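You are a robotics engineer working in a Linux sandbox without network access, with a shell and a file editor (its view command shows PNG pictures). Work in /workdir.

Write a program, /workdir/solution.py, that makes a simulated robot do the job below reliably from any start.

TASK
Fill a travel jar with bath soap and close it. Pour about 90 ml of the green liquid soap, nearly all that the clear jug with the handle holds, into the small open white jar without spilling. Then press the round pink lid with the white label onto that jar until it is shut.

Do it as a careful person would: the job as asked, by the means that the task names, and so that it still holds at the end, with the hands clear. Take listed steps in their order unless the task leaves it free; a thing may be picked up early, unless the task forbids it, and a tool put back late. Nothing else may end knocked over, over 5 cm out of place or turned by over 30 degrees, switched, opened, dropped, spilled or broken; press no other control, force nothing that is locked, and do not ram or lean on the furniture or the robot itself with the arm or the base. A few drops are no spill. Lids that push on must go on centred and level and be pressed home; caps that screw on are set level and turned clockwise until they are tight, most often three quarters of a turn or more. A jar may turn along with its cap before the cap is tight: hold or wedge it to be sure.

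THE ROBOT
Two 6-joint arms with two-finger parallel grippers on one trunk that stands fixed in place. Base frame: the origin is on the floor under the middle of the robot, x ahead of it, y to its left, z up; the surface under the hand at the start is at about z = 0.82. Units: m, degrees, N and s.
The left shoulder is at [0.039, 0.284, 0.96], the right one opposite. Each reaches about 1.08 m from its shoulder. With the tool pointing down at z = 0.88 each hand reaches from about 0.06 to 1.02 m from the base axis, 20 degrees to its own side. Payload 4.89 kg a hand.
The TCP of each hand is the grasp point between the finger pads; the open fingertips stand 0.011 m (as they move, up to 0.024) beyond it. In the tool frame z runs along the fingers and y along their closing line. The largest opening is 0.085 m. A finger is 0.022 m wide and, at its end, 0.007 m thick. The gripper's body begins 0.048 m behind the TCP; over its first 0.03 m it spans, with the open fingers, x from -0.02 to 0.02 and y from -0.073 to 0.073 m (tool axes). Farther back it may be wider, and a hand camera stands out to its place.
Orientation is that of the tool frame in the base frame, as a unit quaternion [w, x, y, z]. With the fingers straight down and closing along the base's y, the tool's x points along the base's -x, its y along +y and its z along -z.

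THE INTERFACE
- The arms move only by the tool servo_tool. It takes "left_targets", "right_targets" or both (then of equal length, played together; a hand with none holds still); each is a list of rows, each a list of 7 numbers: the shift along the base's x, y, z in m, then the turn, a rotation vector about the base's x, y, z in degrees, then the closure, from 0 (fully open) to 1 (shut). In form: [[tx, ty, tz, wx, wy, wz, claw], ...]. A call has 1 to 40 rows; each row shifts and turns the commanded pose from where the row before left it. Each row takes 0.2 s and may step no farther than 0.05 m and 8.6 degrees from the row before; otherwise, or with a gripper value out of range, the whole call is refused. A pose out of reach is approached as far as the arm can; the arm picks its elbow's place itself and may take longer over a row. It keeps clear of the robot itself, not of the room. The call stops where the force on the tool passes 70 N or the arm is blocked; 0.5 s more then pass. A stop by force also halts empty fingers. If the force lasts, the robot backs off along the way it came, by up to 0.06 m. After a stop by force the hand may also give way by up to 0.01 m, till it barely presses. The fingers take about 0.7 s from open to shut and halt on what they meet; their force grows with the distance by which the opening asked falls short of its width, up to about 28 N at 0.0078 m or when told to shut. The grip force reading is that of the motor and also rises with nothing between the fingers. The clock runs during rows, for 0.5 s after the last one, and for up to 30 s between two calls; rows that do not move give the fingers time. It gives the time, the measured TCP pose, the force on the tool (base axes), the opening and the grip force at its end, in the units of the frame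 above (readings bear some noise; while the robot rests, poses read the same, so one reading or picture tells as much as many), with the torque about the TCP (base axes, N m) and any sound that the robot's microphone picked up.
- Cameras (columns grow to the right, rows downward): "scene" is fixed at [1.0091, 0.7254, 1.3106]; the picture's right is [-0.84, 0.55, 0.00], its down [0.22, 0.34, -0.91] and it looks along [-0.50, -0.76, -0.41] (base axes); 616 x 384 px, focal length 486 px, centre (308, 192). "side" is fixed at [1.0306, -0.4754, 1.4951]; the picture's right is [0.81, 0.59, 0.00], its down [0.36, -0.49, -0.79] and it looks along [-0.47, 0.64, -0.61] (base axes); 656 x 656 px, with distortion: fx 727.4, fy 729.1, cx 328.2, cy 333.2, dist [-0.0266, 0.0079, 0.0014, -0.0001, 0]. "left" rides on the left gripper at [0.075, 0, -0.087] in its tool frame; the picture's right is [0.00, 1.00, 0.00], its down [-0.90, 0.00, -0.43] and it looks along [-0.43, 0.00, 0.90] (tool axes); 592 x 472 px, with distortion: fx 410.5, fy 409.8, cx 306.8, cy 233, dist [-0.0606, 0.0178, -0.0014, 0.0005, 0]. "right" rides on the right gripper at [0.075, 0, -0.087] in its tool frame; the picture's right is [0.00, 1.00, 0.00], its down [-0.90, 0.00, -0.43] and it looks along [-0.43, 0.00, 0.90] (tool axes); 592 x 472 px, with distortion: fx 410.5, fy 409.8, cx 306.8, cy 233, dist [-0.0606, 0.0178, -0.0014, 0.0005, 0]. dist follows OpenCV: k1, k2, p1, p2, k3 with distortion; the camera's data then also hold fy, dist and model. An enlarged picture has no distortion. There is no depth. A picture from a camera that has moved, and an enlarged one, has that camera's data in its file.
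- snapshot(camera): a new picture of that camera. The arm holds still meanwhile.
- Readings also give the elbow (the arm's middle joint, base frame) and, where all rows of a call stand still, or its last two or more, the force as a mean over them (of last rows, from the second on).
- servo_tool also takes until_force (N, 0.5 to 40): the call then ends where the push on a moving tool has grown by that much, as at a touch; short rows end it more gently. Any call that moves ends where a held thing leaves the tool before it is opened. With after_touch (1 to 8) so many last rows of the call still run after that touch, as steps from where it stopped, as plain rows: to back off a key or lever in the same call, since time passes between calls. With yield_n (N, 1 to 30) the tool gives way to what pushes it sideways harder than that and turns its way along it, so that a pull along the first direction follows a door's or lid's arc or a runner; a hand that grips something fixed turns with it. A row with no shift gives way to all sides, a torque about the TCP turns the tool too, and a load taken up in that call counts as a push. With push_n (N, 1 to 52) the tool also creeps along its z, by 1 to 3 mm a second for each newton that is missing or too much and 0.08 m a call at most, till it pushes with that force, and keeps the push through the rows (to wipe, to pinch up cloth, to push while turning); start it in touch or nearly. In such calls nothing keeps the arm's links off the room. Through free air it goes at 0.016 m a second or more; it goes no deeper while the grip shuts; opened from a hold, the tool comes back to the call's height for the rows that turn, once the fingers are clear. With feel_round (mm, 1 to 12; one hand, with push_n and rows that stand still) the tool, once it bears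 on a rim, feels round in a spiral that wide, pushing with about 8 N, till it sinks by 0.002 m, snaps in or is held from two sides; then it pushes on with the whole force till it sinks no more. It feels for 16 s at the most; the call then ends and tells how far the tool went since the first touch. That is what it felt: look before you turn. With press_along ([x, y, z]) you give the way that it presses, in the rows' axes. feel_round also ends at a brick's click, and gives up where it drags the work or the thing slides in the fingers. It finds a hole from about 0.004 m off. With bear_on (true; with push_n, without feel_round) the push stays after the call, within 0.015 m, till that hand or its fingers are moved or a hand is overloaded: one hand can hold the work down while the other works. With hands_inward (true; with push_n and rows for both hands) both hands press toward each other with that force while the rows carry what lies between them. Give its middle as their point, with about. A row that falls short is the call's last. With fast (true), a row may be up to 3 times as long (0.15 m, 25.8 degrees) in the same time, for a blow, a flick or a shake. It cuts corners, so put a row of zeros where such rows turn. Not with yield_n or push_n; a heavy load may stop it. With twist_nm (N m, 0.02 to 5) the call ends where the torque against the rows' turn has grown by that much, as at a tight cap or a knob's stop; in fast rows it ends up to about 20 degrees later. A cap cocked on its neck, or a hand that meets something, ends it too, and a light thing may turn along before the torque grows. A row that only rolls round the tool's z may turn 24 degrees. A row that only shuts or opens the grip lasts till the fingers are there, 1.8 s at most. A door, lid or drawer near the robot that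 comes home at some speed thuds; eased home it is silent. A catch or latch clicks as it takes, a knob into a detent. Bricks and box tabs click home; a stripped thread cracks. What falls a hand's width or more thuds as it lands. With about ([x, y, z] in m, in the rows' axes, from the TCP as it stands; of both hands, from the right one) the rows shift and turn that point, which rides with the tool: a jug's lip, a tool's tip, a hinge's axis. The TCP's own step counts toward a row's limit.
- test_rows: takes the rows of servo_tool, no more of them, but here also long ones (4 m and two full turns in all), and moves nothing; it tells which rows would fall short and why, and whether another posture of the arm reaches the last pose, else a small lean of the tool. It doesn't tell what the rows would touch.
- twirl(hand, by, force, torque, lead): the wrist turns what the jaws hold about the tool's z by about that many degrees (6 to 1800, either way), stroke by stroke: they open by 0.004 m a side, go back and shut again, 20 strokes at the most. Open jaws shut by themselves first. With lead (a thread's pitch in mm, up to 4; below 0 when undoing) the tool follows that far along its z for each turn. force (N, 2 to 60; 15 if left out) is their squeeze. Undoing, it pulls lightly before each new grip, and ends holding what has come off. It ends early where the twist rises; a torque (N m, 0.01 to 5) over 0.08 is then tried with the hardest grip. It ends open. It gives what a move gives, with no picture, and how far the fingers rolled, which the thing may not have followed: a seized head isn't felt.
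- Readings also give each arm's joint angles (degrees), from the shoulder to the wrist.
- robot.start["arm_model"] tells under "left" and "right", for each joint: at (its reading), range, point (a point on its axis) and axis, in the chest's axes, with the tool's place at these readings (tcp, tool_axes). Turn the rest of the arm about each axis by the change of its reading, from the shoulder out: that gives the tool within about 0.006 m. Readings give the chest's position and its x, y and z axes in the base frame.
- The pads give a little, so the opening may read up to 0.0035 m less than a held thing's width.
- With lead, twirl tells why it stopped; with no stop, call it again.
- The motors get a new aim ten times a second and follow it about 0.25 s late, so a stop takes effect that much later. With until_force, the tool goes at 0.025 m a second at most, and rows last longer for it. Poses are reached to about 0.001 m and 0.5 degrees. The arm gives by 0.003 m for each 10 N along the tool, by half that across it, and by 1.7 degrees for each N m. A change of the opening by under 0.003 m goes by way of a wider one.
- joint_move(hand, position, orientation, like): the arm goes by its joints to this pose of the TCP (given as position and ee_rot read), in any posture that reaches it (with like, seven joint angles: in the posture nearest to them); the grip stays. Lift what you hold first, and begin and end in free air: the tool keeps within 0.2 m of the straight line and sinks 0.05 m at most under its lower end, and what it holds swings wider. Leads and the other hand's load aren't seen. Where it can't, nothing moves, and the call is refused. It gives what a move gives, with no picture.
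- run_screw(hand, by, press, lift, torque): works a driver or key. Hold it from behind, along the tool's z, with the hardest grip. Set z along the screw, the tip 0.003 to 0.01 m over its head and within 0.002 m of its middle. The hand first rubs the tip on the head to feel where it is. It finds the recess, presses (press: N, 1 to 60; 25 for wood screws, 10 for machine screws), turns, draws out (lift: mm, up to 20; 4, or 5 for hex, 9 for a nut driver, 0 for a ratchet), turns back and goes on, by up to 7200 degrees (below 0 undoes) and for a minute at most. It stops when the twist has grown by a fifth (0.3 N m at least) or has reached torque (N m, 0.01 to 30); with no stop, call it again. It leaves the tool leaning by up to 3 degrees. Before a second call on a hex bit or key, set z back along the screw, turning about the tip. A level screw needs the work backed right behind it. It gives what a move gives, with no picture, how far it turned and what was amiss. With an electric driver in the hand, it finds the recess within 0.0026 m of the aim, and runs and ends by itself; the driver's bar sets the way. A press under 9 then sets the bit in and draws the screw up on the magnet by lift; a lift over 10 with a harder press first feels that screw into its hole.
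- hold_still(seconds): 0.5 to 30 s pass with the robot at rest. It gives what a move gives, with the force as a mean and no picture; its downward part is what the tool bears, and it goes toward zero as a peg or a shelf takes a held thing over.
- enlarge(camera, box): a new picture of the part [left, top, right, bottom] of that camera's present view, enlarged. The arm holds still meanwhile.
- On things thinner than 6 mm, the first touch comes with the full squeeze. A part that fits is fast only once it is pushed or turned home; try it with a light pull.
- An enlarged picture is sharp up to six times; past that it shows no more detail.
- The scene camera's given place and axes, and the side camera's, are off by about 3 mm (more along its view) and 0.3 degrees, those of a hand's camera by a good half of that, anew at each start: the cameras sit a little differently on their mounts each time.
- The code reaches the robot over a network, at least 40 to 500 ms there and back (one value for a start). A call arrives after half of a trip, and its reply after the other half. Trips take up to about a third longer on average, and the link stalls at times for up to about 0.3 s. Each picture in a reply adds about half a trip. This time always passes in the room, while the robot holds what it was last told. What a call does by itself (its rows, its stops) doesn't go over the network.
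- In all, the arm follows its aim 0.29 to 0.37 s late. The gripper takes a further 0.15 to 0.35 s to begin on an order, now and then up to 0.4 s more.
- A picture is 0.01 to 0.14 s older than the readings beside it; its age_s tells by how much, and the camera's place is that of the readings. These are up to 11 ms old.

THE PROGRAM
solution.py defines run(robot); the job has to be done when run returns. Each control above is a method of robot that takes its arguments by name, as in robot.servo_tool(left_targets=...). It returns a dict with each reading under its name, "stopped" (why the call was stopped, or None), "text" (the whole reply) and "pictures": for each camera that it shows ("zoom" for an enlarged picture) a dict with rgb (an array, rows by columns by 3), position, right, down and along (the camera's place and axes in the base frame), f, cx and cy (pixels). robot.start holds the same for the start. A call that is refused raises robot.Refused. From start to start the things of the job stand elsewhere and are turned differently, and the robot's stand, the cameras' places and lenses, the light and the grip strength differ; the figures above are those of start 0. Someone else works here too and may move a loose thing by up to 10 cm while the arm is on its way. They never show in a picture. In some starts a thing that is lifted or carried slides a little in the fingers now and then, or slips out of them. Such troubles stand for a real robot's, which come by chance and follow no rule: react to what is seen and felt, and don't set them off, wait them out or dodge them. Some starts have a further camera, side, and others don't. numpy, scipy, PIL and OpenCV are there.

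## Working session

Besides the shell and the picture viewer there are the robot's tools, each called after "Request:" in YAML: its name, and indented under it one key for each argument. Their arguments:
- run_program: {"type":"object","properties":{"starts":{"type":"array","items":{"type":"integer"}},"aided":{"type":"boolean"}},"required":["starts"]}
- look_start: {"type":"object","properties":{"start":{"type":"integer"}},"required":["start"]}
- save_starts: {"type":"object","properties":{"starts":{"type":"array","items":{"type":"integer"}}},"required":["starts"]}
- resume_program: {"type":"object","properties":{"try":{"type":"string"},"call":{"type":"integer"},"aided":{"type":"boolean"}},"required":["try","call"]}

Start 0 reads:
time_s: 0.0
left_position: [0.5175, 0.2151, 1.2083]
left_ee_rot: [0.0, 0.0, 1.0, 0.0]
left_wrist_force: [-0.2, 0.6, -0.4]
left_torque: [0.03, -0.03, 0.0]
left_gripper_width: 0.085
left_finger_force: 0.1
left_joint angles: [8.6, -0.5, 0.0, 80.9, 80.4, 90.0, 8.6]
left_elbow: [0.0552, 0.4139, 1.386]
right_position: [0.6309, -0.2418, 1.1169]
right_ee_rot: [0.0, 0.0, 1.0, 0.0]
right_wrist_force: [-0.1, -0.4, -0.2]
right_torque: [-0.03, -0.02, 0.0]
right_gripper_width: 0.0849
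right_finger_force: 0.1
right_joint angles: [4.4, 12.4, 0.0, 80.0, 92.4, 90.0, 4.4]
right_elbow: [0.1494, -0.4069, 1.3748]
chest position: [-0.0001, 0.0002, 0.9599]
chest axes: [[1.0, 0.0, 0.0], [0.0, 1.0, 0.0], [0.0, 0.0, 1.0]]
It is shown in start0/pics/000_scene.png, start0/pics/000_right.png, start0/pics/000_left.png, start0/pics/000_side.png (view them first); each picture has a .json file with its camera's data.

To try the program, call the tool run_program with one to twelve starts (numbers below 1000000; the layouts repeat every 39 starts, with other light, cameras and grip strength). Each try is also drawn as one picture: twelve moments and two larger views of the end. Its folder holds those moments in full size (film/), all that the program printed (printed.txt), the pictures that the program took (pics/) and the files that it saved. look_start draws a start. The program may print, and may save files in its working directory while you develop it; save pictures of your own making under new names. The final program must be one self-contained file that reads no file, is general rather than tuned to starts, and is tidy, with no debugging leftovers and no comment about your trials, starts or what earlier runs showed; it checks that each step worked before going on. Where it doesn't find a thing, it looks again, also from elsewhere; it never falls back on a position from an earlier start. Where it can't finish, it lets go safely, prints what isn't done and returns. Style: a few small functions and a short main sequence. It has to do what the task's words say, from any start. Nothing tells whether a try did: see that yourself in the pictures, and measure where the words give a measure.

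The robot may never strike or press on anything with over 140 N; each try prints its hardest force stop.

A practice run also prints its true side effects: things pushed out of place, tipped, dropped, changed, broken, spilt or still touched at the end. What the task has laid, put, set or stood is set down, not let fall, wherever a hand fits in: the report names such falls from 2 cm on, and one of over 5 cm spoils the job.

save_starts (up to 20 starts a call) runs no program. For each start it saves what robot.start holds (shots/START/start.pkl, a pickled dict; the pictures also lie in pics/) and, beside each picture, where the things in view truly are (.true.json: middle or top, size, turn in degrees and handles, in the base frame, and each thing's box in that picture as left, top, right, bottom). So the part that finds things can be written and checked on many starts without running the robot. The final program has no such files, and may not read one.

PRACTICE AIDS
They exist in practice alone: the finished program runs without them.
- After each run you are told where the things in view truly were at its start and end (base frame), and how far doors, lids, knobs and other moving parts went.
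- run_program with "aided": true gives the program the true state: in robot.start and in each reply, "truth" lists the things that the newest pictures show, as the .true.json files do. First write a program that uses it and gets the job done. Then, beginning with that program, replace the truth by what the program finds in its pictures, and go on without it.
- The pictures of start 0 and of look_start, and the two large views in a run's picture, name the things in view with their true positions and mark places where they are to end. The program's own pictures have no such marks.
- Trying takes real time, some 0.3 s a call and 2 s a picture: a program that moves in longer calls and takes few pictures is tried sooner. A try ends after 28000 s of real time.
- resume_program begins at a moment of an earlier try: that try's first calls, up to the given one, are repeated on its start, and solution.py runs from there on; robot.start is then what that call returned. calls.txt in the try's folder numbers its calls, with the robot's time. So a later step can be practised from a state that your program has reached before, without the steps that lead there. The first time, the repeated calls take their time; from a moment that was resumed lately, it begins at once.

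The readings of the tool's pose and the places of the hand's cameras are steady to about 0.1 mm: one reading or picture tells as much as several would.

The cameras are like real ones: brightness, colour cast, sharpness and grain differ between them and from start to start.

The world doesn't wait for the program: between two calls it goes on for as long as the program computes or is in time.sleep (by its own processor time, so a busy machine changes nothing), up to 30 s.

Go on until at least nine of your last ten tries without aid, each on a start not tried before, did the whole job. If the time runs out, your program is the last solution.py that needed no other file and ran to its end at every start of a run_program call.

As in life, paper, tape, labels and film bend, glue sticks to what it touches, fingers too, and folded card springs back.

```bash
cd /workdir; ls -laR . | head -50; cat start0/pics/*.json; nproc; python -V
```

```text
.:
total 16
drwxr-xr-x  4 agent agent 4096 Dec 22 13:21 .
drwxr-xr-x 22 root  root  4096 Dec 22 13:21 ..
drwxr-xr-x  2 agent agent 4096 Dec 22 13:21 pics
drwxr-xr-x  3 agent agent 4096 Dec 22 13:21 start0

./pics:
total 8
drwxr-xr-x 2 agent agent 4096 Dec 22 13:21 .
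drwxr-xr-x 4 agent agent 4096 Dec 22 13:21 ..

./start0:
total 12
drwxr-xr-x 3 agent agent 4096 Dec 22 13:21 .
drwxr-xr-x 4 agent agent 4096 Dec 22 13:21 ..
drwxr-xr-x 2 agent agent 4096 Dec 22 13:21 pics

./start0/pics:
total 1748
drwxr-xr-x 2 agent agent   4096 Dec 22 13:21 .
drwxr-xr-x 3 agent agent   4096 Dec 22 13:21 ..
-rw-r--r-- 1 agent agent    274 Jan  1  1970 000_left.json
-rw-r--r-- 1 agent agent 387408 Jan  1  1970 000_left.png
-rw-r--r-- 1 agent agent    275 Jan  1  1970 000_right.json
-rw-r--r-- 1 agent agent 377749 Jan  1  1970 000_right.png
-rw-r--r-- 1 agent agent    196 Jan  1  1970 000_scene.json
-rw-r--r-- 1 agent agent 390154 Jan  1  1970 000_scene.png
-rw-r--r-- 1 agent agent    277 Jan  1  1970 000_side.json
-rw-r--r-- 1 agent agent 601801 Jan  1  1970 000_side.png
{"position": [0.4439, 0.2148, 1.2966], "right": [-0.001, 1.0, -0.0001], "down": [0.9022, 0.0009, 0.4314], "along": [0.4314, 0.0003, -0.9022], "f": 410.5, "cx": 306.8, "cy": 233.0, "fy": 409.8, "dist": [-0.0606, 0.0178, -0.0014, 0.0005, 0], "model": "radial", "age_s": 0.042}{"position": [0.5555, -0.2413, 1.2039], "right": [-0.0009, 1.0, 0.0004], "down": [0.9021, 0.0006, 0.4315], "along": [0.4315, 0.0007, -0.9021], "f": 410.5, "cx": 306.8, "cy": 233.0, "fy": 409.8, "dist": [-0.0606, 0.0178, -0.0014, 0.0005, 0], "model": "radial", "age_s": 0.029}{"position": [1.0091, 0.7254, 1.3106], "right": [-0.8379, 0.5458, 0.0], "down": [0.2234, 0.343, -0.9124], "along": [-0.498, -0.7645, -0.4093], "f": 486.1, "cx": 308.0, "cy": 192.0, "age_s": 0.026}{"position": [1.0306, -0.4754, 1.4951], "right": [0.8079, 0.5894, 0.0], "down": [0.3585, -0.4914, -0.7937], "along": [-0.4678, 0.6412, -0.6083], "f": 727.4, "cx": 328.2, "cy": 333.2, "fy": 729.1, "dist": [-0.0266, 0.0079, 0.0014, -0.0001, 0], "model": "radial",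 "age_s": 0.027}2
Python 3.13.15
```

View /workdir/start0/pics/000_scene.png

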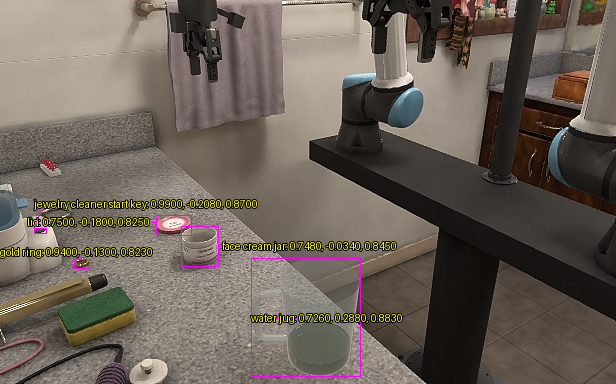

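View /workdir/start0/pics/000_right.png

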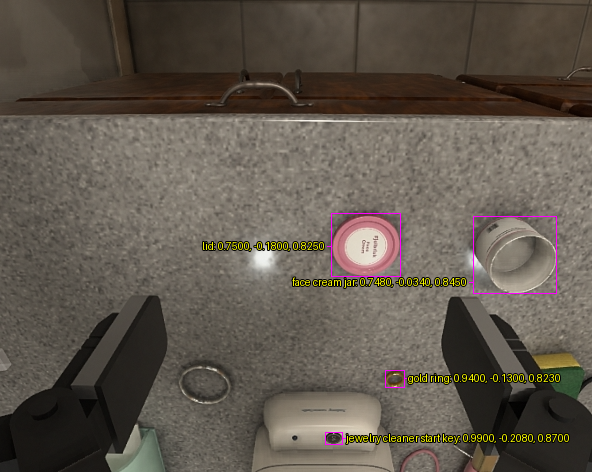

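View /workdir/start0/pics/000_left.png

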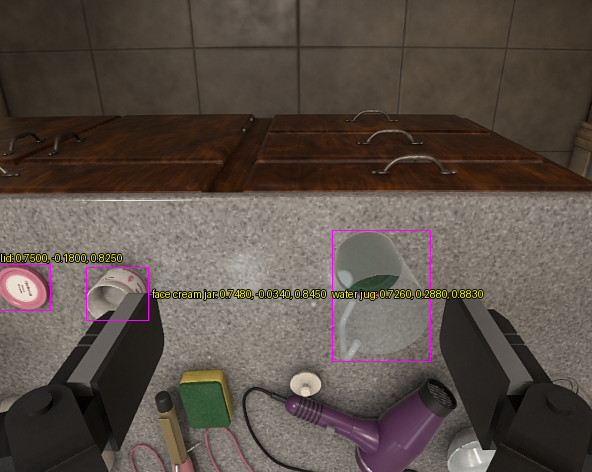

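View /workdir/start0/pics/000_side.png

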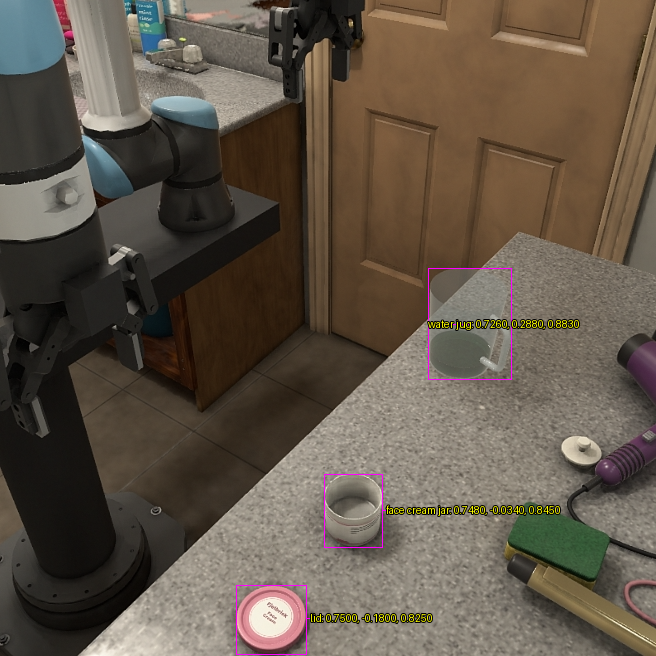

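Request:
save_starts:
  starts: [0,1,2,3,4,5,6,7,8,9,10,11,12,13,14,15,16,17,18,19]

```text
shots/0: start.pkl, pics/000_scene.true.json, pics/000_right.true.json, pics/000_left.true.json, pics/000_side.true.json
shots/1: start.pkl, pics/000_scene.true.json, pics/000_right.true.json, pics/000_left.true.json, pics/000_side.true.json
shots/2: start.pkl, pics/000_scene.true.json, pics/000_right.true.json, pics/000_left.true.json, pics/000_side.true.json
shots/3: start.pkl, pics/000_scene.true.json, pics/000_right.true.json, pics/000_left.true.json, pics/000_side.true.json
shots/4: start.pkl, pics/000_scene.true.json, pics/000_right.true.json, pics/000_left.true.json, pics/000_side.true.json
shots/5: start.pkl, pics/000_scene.true.json, pics/000_right.true.json, pics/000_left.true.json, pics/000_side.true.json
shots/6: start.pkl, pics/000_scene.true.json, pics/000_right.true.json, pics/000_left.true.json, pics/000_side.true.json
shots/7: start.pkl, pics/000_scene.true.json, pics/000_right.true.json, pics/000_left.true.json, pics/000_side.true.json
shots/8: start.pkl, pics/000_scene.true.json, pics/000_right.true.json, pics/000_left.true.json, pics/000_side.true.json
shots/9: start.pkl, pics/000_scene.true.json, pics/000_right.true.json, pics/000_left.true.json, pics/000_side.true.json
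shots/10: start.pkl, pics/000_scene.true.json, pics/000_right.true.json, pics/000_left.true.json, pics/000_side.true.json
shots/11: start.pkl, pics/000_scene.true.json, pics/000_right.true.json, pics/000_left.true.json, pics/000_side.true.json
shots/12: start.pkl, pics/000_scene.true.json, pics/000_right.true.json, pics/000_left.true.json, pics/000_side.true.json
shots/13: start.pkl, pics/000_scene.true.json, pics/000_right.true.json, pics/000_left.true.json, pics/000_side.true.json
shots/14: start.pkl, pics/000_scene.true.json, pics/000_right.true.json, pics/000_left.true.json, pics/000_side.true.json
shots/15: start.pkl, pics/000_scene.true.json, pics/000_right.true.json, pics/000_left.true.json, pics/000_side.true.json
shots/16: start.pkl, pics/000_scene.true.json, pics/000_right.true.json, pics/000_left.true.json, pics/000_side.true.json
shots/17: start.pkl, pics/000_scene.true.json, pics/000_right.true.json, pics/000_left.true.json, pics/000_side.true.json
shots/18: start.pkl, pics/000_scene.true.json, pics/000_right.true.json, pics/000_left.true.json, pics/000_side.true.json
shots/19: start.pkl, pics/000_scene.true.json, pics/000_right.true.json, pics/000_left.true.json, pics/000_side.true.json
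```

```bash
cd /workdir; ls shots/0 shots/0/pics; cat shots/0/pics/000_scene.true.json; echo; cat shots/0/pics/000_left.true.json; python -c "
import pickle
s=pickle.load(open('shots/0/start.pkl','rb'))
for k,v in s.items():
    if k=='pictures':
        for c,p in v.items(): print(c,{a:(b if a!='rgb' else b.shape) for a,b in p.items()})
    else: print(k,repr(v))
"
```

```text
shots/0:
pics
start.pkl

shots/0/pics:
000_left.json
000_left.png
000_left.true.json
000_right.json
000_right.png
000_right.true.json
000_scene.json
000_scene.png
000_scene.true.json
000_side.json
000_side.png
000_side.true.json
{"time_s": 0.0, "things": [{"name": "water jug", "centre": [0.726, 0.288, 0.883], "size": [0.104, 0.142, 0.125], "yaw": -114.0, "tilt": 0, "foot_top_z": [0.82, 0.945], "box": [251, 258, 360, 376]}, {"name": "face cream jar", "centre": [0.748, -0.034, 0.845], "size": [0.064, 0.064, 0.049], "yaw": -166.0, "tilt": 0, "foot_top_z": [0.82, 0.869], "box": [181, 226, 218, 266]}, {"name": "lid", "centre": [0.75, -0.18, 0.825], "size": [0.072, 0.072, 0.01], "yaw": 0.0, "tilt": 0, "foot_top_z": [0.82, 0.829], "box": [156, 215, 191, 235]}, {"name": "jewelry cleaner start key", "centre": [0.99, -0.208, 0.87], "handles": [[0.99, -0.208, 0.871]], "moves": "slides", "axis": [0.0, 0.0, -1.0], "now": -0.0, "shut_open": [0.0, 0.002], "box": [34, 228, 46, 233]}, {"name": "gold ring", "centre": [0.94, -0.13, 0.823], "size": [0.024, 0.024, 0.006], "yaw": 0.0, "tilt": 0, "foot_top_z": [0.82, 0.826], "box": [74, 259, 89, 268]}]}
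{"time_s": 0.0, "things": [{"name": "water jug", "centre": [0.726, 0.288, 0.883], "size": [0.104, 0.142, 0.125], "yaw": -114.0, "tilt": 0, "foot_top_z": [0.82, 0.945], "box": [332, 230, 430, 361]}, {"name": "face cream jar", "centre": [0.748, -0.034, 0.845], "size": [0.064, 0.064, 0.049], "yaw": -166.0, "tilt": 0, "foot_top_z": [0.82, 0.869], "box": [86, 267, 148, 320]}, {"name": "lid", "centre": [0.75, -0.18, 0.825], "size": [0.072, 0.072, 0.01], "yaw": 0.0, "tilt": 0, "foot_top_z": [0.82, 0.829], "box": [-4, 264, 50, 310]}, {"name": "jewelry cleaner start key", "centre": [0.99, -0.208, 0.87], "handles": [[0.99, -0.208, 0.871]], "moves": "slides", "axis": [0.0, 0.0, -1.0], "now": -0.0, "shut_open": [0.0, 0.002]}, {"name": "gold ring", "centre": [0.94, -0.13, 0.823], "size": [0.024, 0.024, 0.006], "yaw": 0.0, "tilt": 0, "foot_top_z": [0.82, 0.826]}]}stopped None
text 'time_s: 0.0\nleft_position: [0.5175, 0.2151, 1.2083]\nleft_ee_rot: [0.0, 0.0, 1.0, 0.0]\nleft_wrist_force: [-0.2, 0.6, -0.4]\nleft_torque: [0.03, -0.03, 0.0]\nleft_gripper_width: 0.085\nleft_finger_force: 0.1\nleft_joint angles: [8.6, -0.5, 0.0, 80.9, 80.4, 90.0, 8.6]\nleft_elbow: [0.0552, 0.4139, 1.386]\nright_position: [0.6309, -0.2418, 1.1169]\nright_ee_rot: [0.0, 0.0, 1.0, 0.0]\nright_wrist_force: [-0.1, -0.4, -0.2]\nright_torque: [-0.03, -0.02, 0.0]\nright_gripper_width: 0.0849\nright_finger_force: 0.1\nright_joint angles: [4.4, 12.4, 0.0, 80.0, 92.4, 90.0, 4.4]\nright_elbow: [0.1494, -0.4069, 1.3748]\nchest position: [-0.0001, 0.0002, 0.9599]\nchest axes: [[1.0, 0.0, 0.0], [0.0, 1.0, 0.0], [0.0, 0.0, 1.0]]'
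time_s 0.0
left_position [0.5175, 0.2151, 1.2083]
left_ee_rot [0.0, 0.0, 1.0, 0.0]
left_wrist_force [-0.2, 0.6, -0.4]
left_torque [0.03, -0.03, 0.0]
left_gripper_width 0.085
left_finger_force 0.1
left_joint angles [8.6, -0.5, 0.0, 80.9, 80.4, 90.0, 8.6]
left_elbow [0.0552, 0.4139, 1.386]
right_position [0.6309, -0.2418, 1.1169]
right_ee_rot [0.0, 0.0, 1.0, 0.0]
right_wrist_force [-0.1, -0.4, -0.2]
right_torque [-0.03, -0.02, 0.0]
right_gripper_width 0.0849
right_finger_force 0.1
right_joint angles [4.4, 12.4, 0.0, 80.0, 92.4, 90.0, 4.4]
right_elbow [0.1494, -0.4069, 1.3748]
chest position [-0.0001, 0.0002, 0.9599]
chest axes [[1.0, 0.0, 0.0], [0.0, 1.0, 0.0], [0.0, 0.0, 1.0]]
scene {'position': array([1.0091, 0.7254, 1.3106]), 'right': array([-0.8379,  0.5458,  0.    ]), 'down': array([ 0.2234,  0.343 , -0.9124]), 'along': array([-0.498 , -0.7645, -0.4093]), 'f': 486.1, 'cx': 308.0, 'cy': 192.0, 'age_s': 0.026, 'rgb': (384, 616, 3)}
right {'position': array([ 0.5555, -0.2413,  1.2039]), 'right': array([-9.e-04,  1.e+00,  4.e-04]), 'down': array([9.021e-01, 6.000e-04, 4.315e-01]), 'along': array([ 4.315e-01,  7.000e-04, -9.021e-01]), 'f': 410.5, 'cx': 306.8, 'cy': 233.0, 'fy': 409.8, 'dist': array([-0.0606,  0.0178, -0.0014,  0.0005,  0.    ]), 'model': 'radial', 'age_s': 0.029, 'rgb': (472, 592, 3)}
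left {'position': array([0.4439, 0.2148, 1.2966]), 'right': array([-1.e-03,  1.e+00, -1.e-04]), 'down': array([9.022e-01, 9.000e-04, 4.314e-01]), 'along': array([ 4.314e-01,  3.000e-04, -9.022e-01]), 'f': 410.5, 'cx': 306.8, 'cy': 233.0, 'fy': 409.8, 'dist': array([-0.0606,  0.0178, -0.0014,  0.0005,  0.    ]), 'model': 'radial', 'age_s': 0.042, 'rgb': (472, 592, 3)}
side {'position': array([ 1.0306, -0.4754,  1.4951]), 'right': array([0.8079, 0.5894, 0.    ]), 'down': array([ 0.3585, -0.4914, -0.7937]), 'along': array([-0.4678,  0.6412, -0.6083]), 'f': 727.4, 'cx': 328.2, 'cy': 333.2, 'fy': 729.1, 'dist': array([-0.0266,  0.0079,  0.0014, -0.0001,  0.    ]), 'model': 'radial', 'age_s': 0.027, 'rgb': (656, 656, 3)}
arm_model {'left': {'at': [8.59, -0.48, 0.0, 80.9, 80.43, 90.0, 8.59], 'range': [[-170.0, 170.0], [-95.0, 112.0], [0.0, 0.0], [2.0, 164.0], [-66.0, 273.0], [-170.0, 170.0], [-175.0, 175.0]], 'point': [[0.06, 0.42, 0.0], [0.0394, 0.2835, 0.0], [0.0394, 0.2835, 0.0], [0.0554, 0.4136, 0.425], [0.4376, 0.3559, 0.4902], [0.4187, 0.2303, 0.4902], [0.5176, 0.2153, 0.3902]], 'axis': [[0.0, 0.0, -1.0], [0.1494, 0.9888, 0.0], [0.0, 0.0, 0.0], [0.1494, 0.9888, 0.0], [-0.1494, -0.9888, 0.0], [0.9888, -0.1494, 0.0001], [0.0, 0.0001, 1.0]], 'slides': [False, False, False, False, False, False, False], 'tcp': [0.5176, 0.2153, 0.2481], 'tool_axes': [[-1.0, 0.0, 0.0], [0.0, 1.0, -0.0001], [0.0, -0.0001, -1.0]]}, 'right': {'at': [4.4, 12.4, 0.0, 79.98, 92.38, 90.0, 4.4], 'range': [[-170.0, 170.0], [-95.0, 112.0], [0.0, 0.0], [2.0, 164.0], [-66.0, 273.0], [-170.0, 170.0], [-175.0, 175.0]], 'point': [[0.06, -0.42, 0.0], [0.0494, -0.2824, 0.0], [0.0494, -0.2824, 0.0], [0.1505, -0.406, 0.4151], [0.541, -0.376, 0.3988], [0.5312, -0.2494, 0.3988], [0.631, -0.2417, 0.2988]], 'axis': [[0.0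, 0.0, 1.0], [-0.0767, 0.9971, 0.0], [0.0, 0.0, 0.0], [-0.0767, 0.9971, 0.0], [0.0767, -0.9971, 0.0], [-0.9971, -0.0767, 0.0], [0.0001, 0.0, -1.0]], 'slides': [False, False, False, False, False, False, False], 'tcp': [0.631, -0.2417, 0.1568], 'tool_axes': [[-1.0, 0.0, -0.0001], [0.0, 1.0, 0.0], [0.0001, 0.0, -1.0]]}}
```

Request:
save_starts:
  starts: [20,21,22,23,24,25,26]

```text
shots/20: start.pkl, pics/000_scene.true.json, pics/000_right.true.json, pics/000_left.true.json, pics/000_side.true.json
shots/21: start.pkl, pics/000_scene.true.json, pics/000_right.true.json, pics/000_left.true.json, pics/000_side.true.json
shots/22: start.pkl, pics/000_scene.true.json, pics/000_right.true.json, pics/000_left.true.json, pics/000_side.true.json
shots/23: start.pkl, pics/000_scene.true.json, pics/000_right.true.json, pics/000_left.true.json, pics/000_side.true.json
shots/24: start.pkl, pics/000_scene.true.json, pics/000_right.true.json, pics/000_left.true.json, pics/000_side.true.json
shots/25: start.pkl, pics/000_scene.true.json, pics/000_right.true.json, pics/000_left.true.json, pics/000_side.true.json
shots/26: start.pkl, pics/000_scene.true.json, pics/000_right.true.json, pics/000_left.true.json, pics/000_side.true.json
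```

```bash
cd /workdir; cat > tab.py <<'E'
import pickle,json,glob,os
def truth(i):
    T={}
    for f in glob.glob(f'shots/{i}/pics/*.true.json'):
        for t in json.load(open(f))['things']: T[t['name']]=t
    return T
if __name__=='__main__':
  for i in sorted(int(x) for x in os.listdir('shots')):
    s=pickle.load(open(f'shots/{i}/start.pkl','rb'))
    T=truth(i)
    print(i,list(s['pictures']),s['left_position'],s['right_position'],s['chest position'], s['pictures']['scene']['position'])
    for n,t in T.items():
        if 'size' in t: print('     ',n,t['centre'],t['size'],t['yaw'],t['foot_top_z'], t.get('handles',''))
E
python tab.py
```

```text
0 ['scene', 'right', 'left', 'side'] [0.5175, 0.2151, 1.2083] [0.6309, -0.2418, 1.1169] [-0.0001, 0.0002, 0.9599] [1.0091 0.7254 1.3106]
      water jug [0.726, 0.288, 0.883] [0.104, 0.142, 0.125] -114.0 [0.82, 0.945] 
      face cream jar [0.748, -0.034, 0.845] [0.064, 0.064, 0.049] -166.0 [0.82, 0.869] 
      lid [0.75, -0.18, 0.825] [0.072, 0.072, 0.01] 0.0 [0.82, 0.829] 
      gold ring [0.94, -0.13, 0.823] [0.024, 0.024, 0.006] 0.0 [0.82, 0.826] 
1 ['scene', 'right', 'left', 'side'] [0.5351, 0.1673, 1.1169] [0.5729, -0.2338, 1.1733] [-0.0, -0.0, 0.96] [1.012  0.6049 1.2992]
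      water jug [0.624, 0.231, 0.883] [0.104, 0.142, 0.125] -19.0 [0.82, 0.945] 
      face cream jar [0.744, -0.05, 0.845] [0.064, 0.064, 0.049] 90.0 [0.82, 0.869] 
      lid [0.7, -0.18, 0.825] [0.072, 0.072, 0.01] 0.0 [0.82, 0.829] 
      sink stopper [0.87, 0.215, 0.835] [0.048, 0.048, 0.031] 0.0 [0.82, 0.851] 
2 ['scene', 'right', 'left', 'side'] [0.47, 0.0638, 1.1871] [0.507, -0.4039, 1.1034] [0.0001, 0.0001, 0.9601] [0.655  0.588  1.3059]
      water jug [0.69, -0.001, 0.883] [0.104, 0.142, 0.125] 75.0 [0.82, 0.945] 
      face cream jar [0.888, -0.263, 0.845] [0.064, 0.064, 0.049] -89.0 [0.82, 0.869] 
      lid [0.75, -0.18, 0.825] [0.072, 0.072, 0.01] 0.0 [0.82, 0.829] 
3 ['scene', 'right', 'left', 'side'] [0.5048, 0.2434, 1.2051] [0.5448, -0.1327, 1.1206] [-0.0, -0.0001, 0.9601] [-0.0232  0.7164  1.3047]
      water jug [0.643, 0.418, 0.883] [0.104, 0.142, 0.125] -19.0 [0.82, 0.945] 
      face cream jar [0.621, -0.015, 0.845] [0.064, 0.064, 0.049] 175.0 [0.82, 0.869] 
      lid [0.7, -0.13, 0.825] [0.072, 0.072, 0.01] 0.0 [0.82, 0.829] 
4 ['scene', 'right', 'left', 'side'] [0.4934, 0.2665, 1.1248] [0.5193, -0.2107, 1.1391] [-0.0, -0.0, 0.9599] [0.9923 0.6862 1.2263]
      water jug [0.662, 0.27, 0.883] [0.104, 0.142, 0.125] 89.0 [0.82, 0.945] 
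      face cream jar [0.774, -0.025, 0.845] [0.064, 0.064, 0.049] 138.0 [0.82, 0.869] 
      lid [0.7, -0.18, 0.825] [0.072, 0.072, 0.01] 0.0 [0.82, 0.829] 
5 ['scene', 'right', 'left', 'side'] [0.5092, 0.2345, 1.1303] [0.5272, -0.1913, 1.1928] [0.0, -0.0, 0.9602] [1.0217 0.5763 1.2386]
      water jug [0.623, 0.114, 0.883] [0.104, 0.142, 0.125] -165.0 [0.82, 0.945] 
      face cream jar [0.788, 0.013, 0.845] [0.064, 0.064, 0.049] 2.0 [0.82, 0.869] 
      lid [0.7, -0.18, 0.825] [0.072, 0.072, 0.01] 0.0 [0.82, 0.829] 
6 ['scene', 'right', 'left', 'side'] [0.5097, 0.2334, 1.1985] [0.6198, -0.2751, 1.11] [-0.0, -0.0002, 0.9599] [1.1054 0.5419 1.3579]
      water jug [0.658, 0.247, 0.883] [0.104, 0.142, 0.125] 125.0 [0.82, 0.945] 
      face cream jar [0.642, 0.062, 0.845] [0.064, 0.064, 0.049] 155.0 [0.82, 0.869] 
      lid [0.7, -0.18, 0.825] [0.072, 0.072, 0.01] 0.0 [0.82, 0.829] 
      silver bangle [0.9, -0.37, 0.824] [0.066, 0.066, 0.008] 0.0 [0.82, 0.828] 
      gold ring [0.89, -0.13, 0.823] [0.024, 0.024, 0.006] 0.0 [0.82, 0.826] 
7 ['scene', 'right', 'left', 'side'] [0.4818, 0.2866, 1.2067] [0.4669, -0.0849, 1.1469] [-0.0001, -0.0, 0.9599] [1.0568 0.8162 1.2065]
      water jug [0.713, 0.378, 0.883] [0.104, 0.142, 0.125] 67.0 [0.82, 0.945] 
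      face cream jar [0.77, 0.177, 0.845] [0.064, 0.064, 0.049] -61.0 [0.82, 0.869] 
      lid [0.75, -0.18, 0.825] [0.072, 0.072, 0.01] 0.0 [0.82, 0.829] 
8 ['scene', 'right', 'left', 'side'] [0.6153, 0.1836, 1.1095] [0.5263, -0.3548, 1.1251] [-0.0, -0.0001, 0.9601] [1.1681 0.6543 1.2884]
      water jug [0.714, 0.28, 0.883] [0.104, 0.142, 0.125] 77.0 [0.82, 0.945] 
      face cream jar [0.873, -0.228, 0.845] [0.064, 0.064, 0.049] 73.0 [0.82, 0.869] 
      sink stopper [0.92, 0.265, 0.835] [0.048, 0.048, 0.031] 0.0 [0.82, 0.851] 
      lid [0.75, -0.13, 0.825] [0.072, 0.072, 0.01] 0.0 [0.82, 0.829] 
9 ['scene', 'right', 'left', 'side'] [0.5988, 0.3806, 1.1603] [0.5432, -0.1378, 1.1263] [-0.0001, 0.0002, 0.9601] [0.0181 0.6723 1.1396]
      water jug [0.632, 0.251, 0.883] [0.104, 0.142, 0.125] 98.0 [0.82, 0.945] 
      face cream jar [0.575, 0.115, 0.845] [0.064, 0.064, 0.049] -127.0 [0.82, 0.869] 
      lid [0.65, -0.13, 0.825] [0.072, 0.072, 0.01] 0.0 [0.82, 0.829] 
      powder brush [0.84, 0.55, 0.89] [0.054, 0.054, 0.14] 0.0 [0.82, 0.96] 
      sink stopper [0.82, 0.265, 0.835] [0.048, 0.048, 0.031] 0.0 [0.82, 0.851] 
      hair dryer [0.863, 0.362, 0.859] [0.19, 0.209, 0.082] 150.0 [0.818, 0.9] 
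      gold ring [0.84, -0.08, 0.823] [0.024, 0.024, 0.006] 0.0 [0.82, 0.826] 
10 ['scene', 'right', 'left', 'side'] [0.4582, 0.1229, 1.1842] [0.5106, -0.2314, 1.1812] [0.0, 0.0002, 0.9601] [0.6933 0.6223 1.254 ]
      water jug [0.608, -0.065, 0.883] [0.104, 0.142, 0.125] -171.0 [0.82, 0.945] 
      face cream jar [0.739, -0.015, 0.845] [0.064, 0.064, 0.049] -2.0 [0.82, 0.869] 
      lid [0.65, -0.23, 0.825] [0.072, 0.072, 0.01] 0.0 [0.82, 0.829] 
11 ['scene', 'right', 'left', 'side'] [0.4687, 0.3072, 1.184] [0.4579, -0.1242, 1.2] [0.0, -0.0001, 0.9601] [ 0.9665 -0.5297  1.1759]
      water jug [0.594, 0.389, 0.883] [0.104, 0.142, 0.125] 62.0 [0.82, 0.945] 
      face cream jar [0.685, 0.049, 0.845] [0.064, 0.064, 0.049] 29.0 [0.82, 0.869] 
      lid [0.65, -0.13, 0.825] [0.072, 0.072, 0.01] 0.0 [0.82, 0.829] 
12 ['scene', 'right', 'left', 'side'] [0.5297, 0.1836, 1.1244] [0.5221, -0.2039, 1.1846] [-0.0001, 0.0, 0.96] [ 1.0164 -0.5751  1.3132]
      water jug [0.707, 0.187, 0.883] [0.104, 0.142, 0.125] 57.0 [0.82, 0.945] 
      face cream jar [0.655, -0.056, 0.845] [0.064, 0.064, 0.049] 42.0 [0.82, 0.869] 
      lid [0.75, -0.23, 0.825] [0.072, 0.072, 0.01] 0.0 [0.82, 0.829] 
13 ['scene', 'right', 'left', 'side'] [0.5766, 0.2215, 1.1701] [0.5218, -0.2045, 1.189] [-0.0, 0.0, 0.9599] [0.1671 0.5928 1.2992]
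      water jug [0.61, 0.185, 0.883] [0.104, 0.142, 0.125] -157.0 [0.82, 0.945] 
      face cream jar [0.741, 0.008, 0.845] [0.064, 0.064, 0.049] -112.0 [0.82, 0.869] 
      lid [0.65, -0.18, 0.825] [0.072, 0.072, 0.01] 0.0 [0.82, 0.829] 
      sink stopper [0.82, 0.215, 0.835] [0.048, 0.048, 0.031] 0.0 [0.82, 0.851] 
14 ['scene', 'right', 'left', 'side'] [0.529, 0.1846, 1.102] [0.4903, -0.2713, 1.1966] [-0.0001, -0.0001, 0.9598] [0.833  0.7035 1.3205]
      water jug [0.644, 0.207, 0.883] [0.104, 0.142, 0.125] -150.0 [0.82, 0.945] 
      face cream jar [0.742, -0.016, 0.845] [0.064, 0.064, 0.049] -98.0 [0.82, 0.869] 
      lid [0.7, -0.23, 0.825] [0.072, 0.072, 0.01] 0.0 [0.82, 0.829] 
      sink stopper [0.87, 0.165, 0.835] [0.048, 0.048, 0.031] 0.0 [0.82, 0.851] 
15 ['scene', 'right', 'left', 'side'] [0.5165, 0.2177, 1.1874] [0.5306, -0.1801, 1.1318] [0.0, 0.0001, 0.9601] [0.2261 0.6082 1.2962]
      water jug [0.634, 0.077, 0.883] [0.104, 0.142, 0.125] -102.0 [0.82, 0.945] 
      face cream jar [0.798, 0.079, 0.845] [0.064, 0.064, 0.049] -106.0 [0.82, 0.869] 
      lid [0.7, -0.18, 0.825] [0.072, 0.072, 0.01] 0.0 [0.82, 0.829] 
16 ['scene', 'right', 'left', 'side'] [0.5069, 0.2391, 1.1833] [0.5283, -0.1867, 1.1764] [0.0001, 0.0, 0.96] [0.574  0.7482 1.1876]
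      water jug [0.683, 0.118, 0.883] [0.104, 0.142, 0.125] 21.0 [0.82, 0.945] 
      face cream jar [0.802, 0.043, 0.845] [0.064, 0.064, 0.049] -178.0 [0.82, 0.869] 
      lid [0.75, -0.18, 0.825] [0.072, 0.072, 0.01] 0.0 [0.82, 0.829] 
17 ['scene', 'right', 'left', 'side'] [0.4945, 0.382, 1.2038] [0.5405, -0.148, 1.1095] [0.0, 0.0, 0.9599] [-0.2233  0.8831  1.449 ]
      water jug [0.664, 0.371, 0.883] [0.104, 0.142, 0.125] -64.0 [0.82, 0.945] 
      face cream jar [0.642, 0.151, 0.845] [0.064, 0.064, 0.049] -68.0 [0.82, 0.869] 
      lid [0.7, -0.13, 0.825] [0.072, 0.072, 0.01] 0.0 [0.82, 0.829] 
18 ['scene', 'right', 'left', 'side'] [0.6271, 0.3179, 1.1359] [0.5358, -0.2892, 1.1373] [-0.0001, 0.0002, 0.96] [ 0.1284 -0.6166  1.2107]
      water jug [0.627, 0.179, 0.883] [0.104, 0.142, 0.125] 50.0 [0.82, 0.945] 
      face cream jar [0.643, -0.013, 0.845] [0.064, 0.064, 0.049] -127.0 [0.82, 0.869] 
      lid [0.65, -0.23, 0.825] [0.072, 0.072, 0.01] 0.0 [0.82, 0.829] 
      powder brush [0.84, 0.45, 0.89] [0.054, 0.054, 0.14] 0.0 [0.82, 0.96] 
      hair dryer [0.863, 0.262, 0.859] [0.19, 0.209, 0.082] 150.0 [0.818, 0.9] 
      sink stopper [0.82, 0.165, 0.835] [0.048, 0.048, 0.031] 0.0 [0.82, 0.851] 
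      tumbler [0.85, 0.57, 0.866] [0.08, 0.078, 0.092] 0.0 [0.82, 0.912] 
19 ['scene', 'right', 'left', 'side'] [0.6515, 0.2733, 1.1087] [0.5143, -0.2229, 1.2041] [-0.0002, 0.0001, 0.9598] [0.3318 0.6994 1.2903]
      water jug [0.63, 0.176, 0.883] [0.104, 0.142, 0.125] 94.0 [0.82, 0.945] 
      face cream jar [0.659, -0.005, 0.845] [0.064, 0.064, 0.049] -169.0 [0.82, 0.869] 
      sink stopper [0.87, 0.215, 0.835] [0.048, 0.048, 0.031] 0.0 [0.82, 0.851] 
      hair dryer [0.913, 0.312, 0.859] [0.19, 0.209, 0.082] 150.0 [0.818, 0.9] 
      lid [0.7, -0.18, 0.825] [0.072, 0.072, 0.01] 0.0 [0.82, 0.829] 
20 ['scene', 'right', 'left', 'side'] [0.5396, 0.1514, 1.138] [0.6013, -0.3368, 1.1357] [-0.0002, 0.0, 0.9598] [1.0645 0.5424 1.3002]
      water jug [0.603, 0.226, 0.883] [0.104, 0.142, 0.125] 163.0 [0.82, 0.945] 
      face cream jar [0.693, -0.05, 0.845] [0.064, 0.064, 0.049] -92.0 [0.82, 0.869] 
      lid [0.65, -0.18, 0.825] [0.072, 0.072, 0.01] 0.0 [0.82, 0.829] 
      silver bangle [0.85, -0.37, 0.824] [0.066, 0.066, 0.008] 0.0 [0.82, 0.828] 
      sink stopper [0.82, 0.215, 0.835] [0.048, 0.048, 0.031] 0.0 [0.82, 0.851] 
      gold ring [0.84, -0.13, 0.823] [0.024, 0.024, 0.006] 0.0 [0.82, 0.826] 
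21 ['scene', 'right', 'left', 'side'] [0.6164, 0.3318, 1.1176] [0.5176, -0.2152, 1.1509] [0.0001, 0.0001, 0.9601] [ 1.0946 -0.5549  1.1422]
      water jug [0.687, -0.026, 0.883] [0.104, 0.142, 0.125] 151.0 [0.82, 0.945] 
      face cream jar [0.801, 0.106, 0.845] [0.064, 0.064, 0.049] -92.0 [0.82, 0.869] 
      lid [0.75, -0.18, 0.825] [0.072, 0.072, 0.01] 0.0 [0.82, 0.829] 
      powder brush [0.94, 0.5, 0.89] [0.054, 0.054, 0.14] 0.0 [0.82, 0.96] 
      sink stopper [0.92, 0.215, 0.835] [0.048, 0.048, 0.031] 0.0 [0.82, 0.851] 
22 ['scene', 'right', 'left', 'side'] [0.5234, 0.2007, 1.1461] [0.5787, -0.2012, 1.1581] [0.0001, 0.0001, 0.96] [ 1.1347 -0.3061  1.3233]
      water jug [0.641, 0.171, 0.883] [0.104, 0.142, 0.125] 86.0 [0.82, 0.945] 
      face cream jar [0.555, 0.018, 0.845] [0.064, 0.064, 0.049] -12.0 [0.82, 0.869] 
      lid [0.65, -0.18, 0.825] [0.072, 0.072, 0.01] 0.0 [0.82, 0.829] 
      gold ring [0.84, -0.13, 0.823] [0.024, 0.024, 0.006] 0.0 [0.82, 0.826] 
      sink stopper [0.82, 0.215, 0.835] [0.048, 0.048, 0.031] 0.0 [0.82, 0.851] 
23 ['scene', 'right', 'left', 'side'] [0.4822, 0.2858, 1.1438] [0.4537, -0.1389, 1.2058] [0.0002, 0.0001, 0.9598] [ 1.1359 -0.4023  1.3019]
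      water jug [0.72, 0.24, 0.883] [0.104, 0.142, 0.125] 0.0 [0.82, 0.945] 
      face cream jar [0.6, 0.168, 0.845] [0.064, 0.064, 0.049] 154.0 [0.82, 0.869] 
      lid [0.65, -0.13, 0.825] [0.072, 0.072, 0.01] 0.0 [0.82, 0.829] 
24 ['scene', 'right', 'left', 'side'] [0.4997, 0.2541, 1.1609] [0.559, -0.23, 1.1485] [0.0, -0.0001, 0.9602] [1.0933 0.7231 1.1623]
      water jug [0.648, 0.324, 0.883] [0.104, 0.142, 0.125] 44.0 [0.82, 0.945] 
      face cream jar [0.795, -0.077, 0.845] [0.064, 0.064, 0.049] 176.0 [0.82, 0.869] 
      lid [0.7, -0.18, 0.825] [0.072, 0.072, 0.01] 0.0 [0.82, 0.829] 
25 ['scene', 'right', 'left', 'side'] [0.526, 0.1934, 1.1551] [0.5877, -0.2445, 1.1075] [-0.0001, -0.0001, 0.9599] [0.4766 0.7247 1.2657]
      water jug [0.626, 0.171, 0.883] [0.104, 0.142, 0.125] 41.0 [0.82, 0.945] 
      face cream jar [0.692, -0.073, 0.845] [0.064, 0.064, 0.049] 86.0 [0.82, 0.869] 
      lid [0.65, -0.18, 0.825] [0.072, 0.072, 0.01] 0.0 [0.82, 0.829] 
      gold ring [0.84, -0.13, 0.823] [0.024, 0.024, 0.006] 0.0 [0.82, 0.826] 
      silver bangle [0.85, -0.37, 0.824] [0.066, 0.066, 0.008] 0.0 [0.82, 0.828] 
      sink stopper [0.82, 0.215, 0.835] [0.048, 0.048, 0.031] 0.0 [0.82, 0.851] 
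26 ['scene', 'right', 'left', 'side'] [0.4882, 0.2753, 1.1567] [0.6543, -0.2678, 1.101] [-0.0, -0.0001, 0.96] [0.7273 0.6937 1.3019]
      water jug [0.589, 0.157, 0.883] [0.104, 0.142, 0.125] -70.0 [0.82, 0.945] 
      face cream jar [0.733, 0.106, 0.845] [0.064, 0.064, 0.049] -112.0 [0.82, 0.869] 
      lid [0.65, -0.13, 0.825] [0.072, 0.072, 0.01] 0.0 [0.82, 0.829] 
      silver bangle [0.85, -0.32, 0.824] [0.066, 0.066, 0.008] 0.0 [0.82, 0.828] 
      gold ring [0.84, -0.08, 0.823] [0.024, 0.024, 0.006] 0.0 [0.82, 0.826] 
      jewelry cleaner [0.961, -0.17, 0.87] [0.184, 0.19, 0.1] -90.0 [0.82, 0.92] 
```

```bash
cd /workdir; cat > mont.py <<'E'
import sys,cv2,numpy as np
def mont(files,out,cols=3,w=592,labels=None):
    ims=[]
    for i,f in enumerate(files):
        im=cv2.imread(f) if isinstance(f,str) else f
        im=cv2.resize(im,(w,int(im.shape[0]*w/im.shape[1])),interpolation=cv2.INTER_AREA)
        lab=labels[i] if labels else (f[-28:] if isinstance(f,str) else str(i))
        cv2.putText(im,lab,(4,14),0,.45,(0,255,255),1)
        ims.append(im)
    h=max(i.shape[0] for i in ims)
    rows=(len(ims)+cols-1)//cols
    M=np.zeros((rows*h,cols*w,3),np.uint8)
    for k,im in enumerate(ims):
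        M[k//cols*h:k//cols*h+im.shape[0],k%cols*w:k%cols*w+w]=im
    cv2.imwrite(out,M)
if __name__=='__main__':
    mont(sys.argv[4:],sys.argv[1],int(sys.argv[2]),int(sys.argv[3]))
E
python mont.py pics/m1.png 4 480 shots/{1,2,3,8,9,10,11,15,16,21,22,23}/pics/000_side.png; python mont.py pics/m2.png 4 480 shots/{1,2,3,8,9,10,11,15,16,21,22,23}/pics/000_left.png;python mont.py pics/m3.png 3 616 shots/{1,2,3,8,9,10,11,15,16,21,22,23}/pics/000_scene.png; python mont.py pics/m4.png 4 480 shots/{1,2,3,8,9,10,11,15,16,21,22,23}/pics/000_right.png
```

```text
(no output)
```

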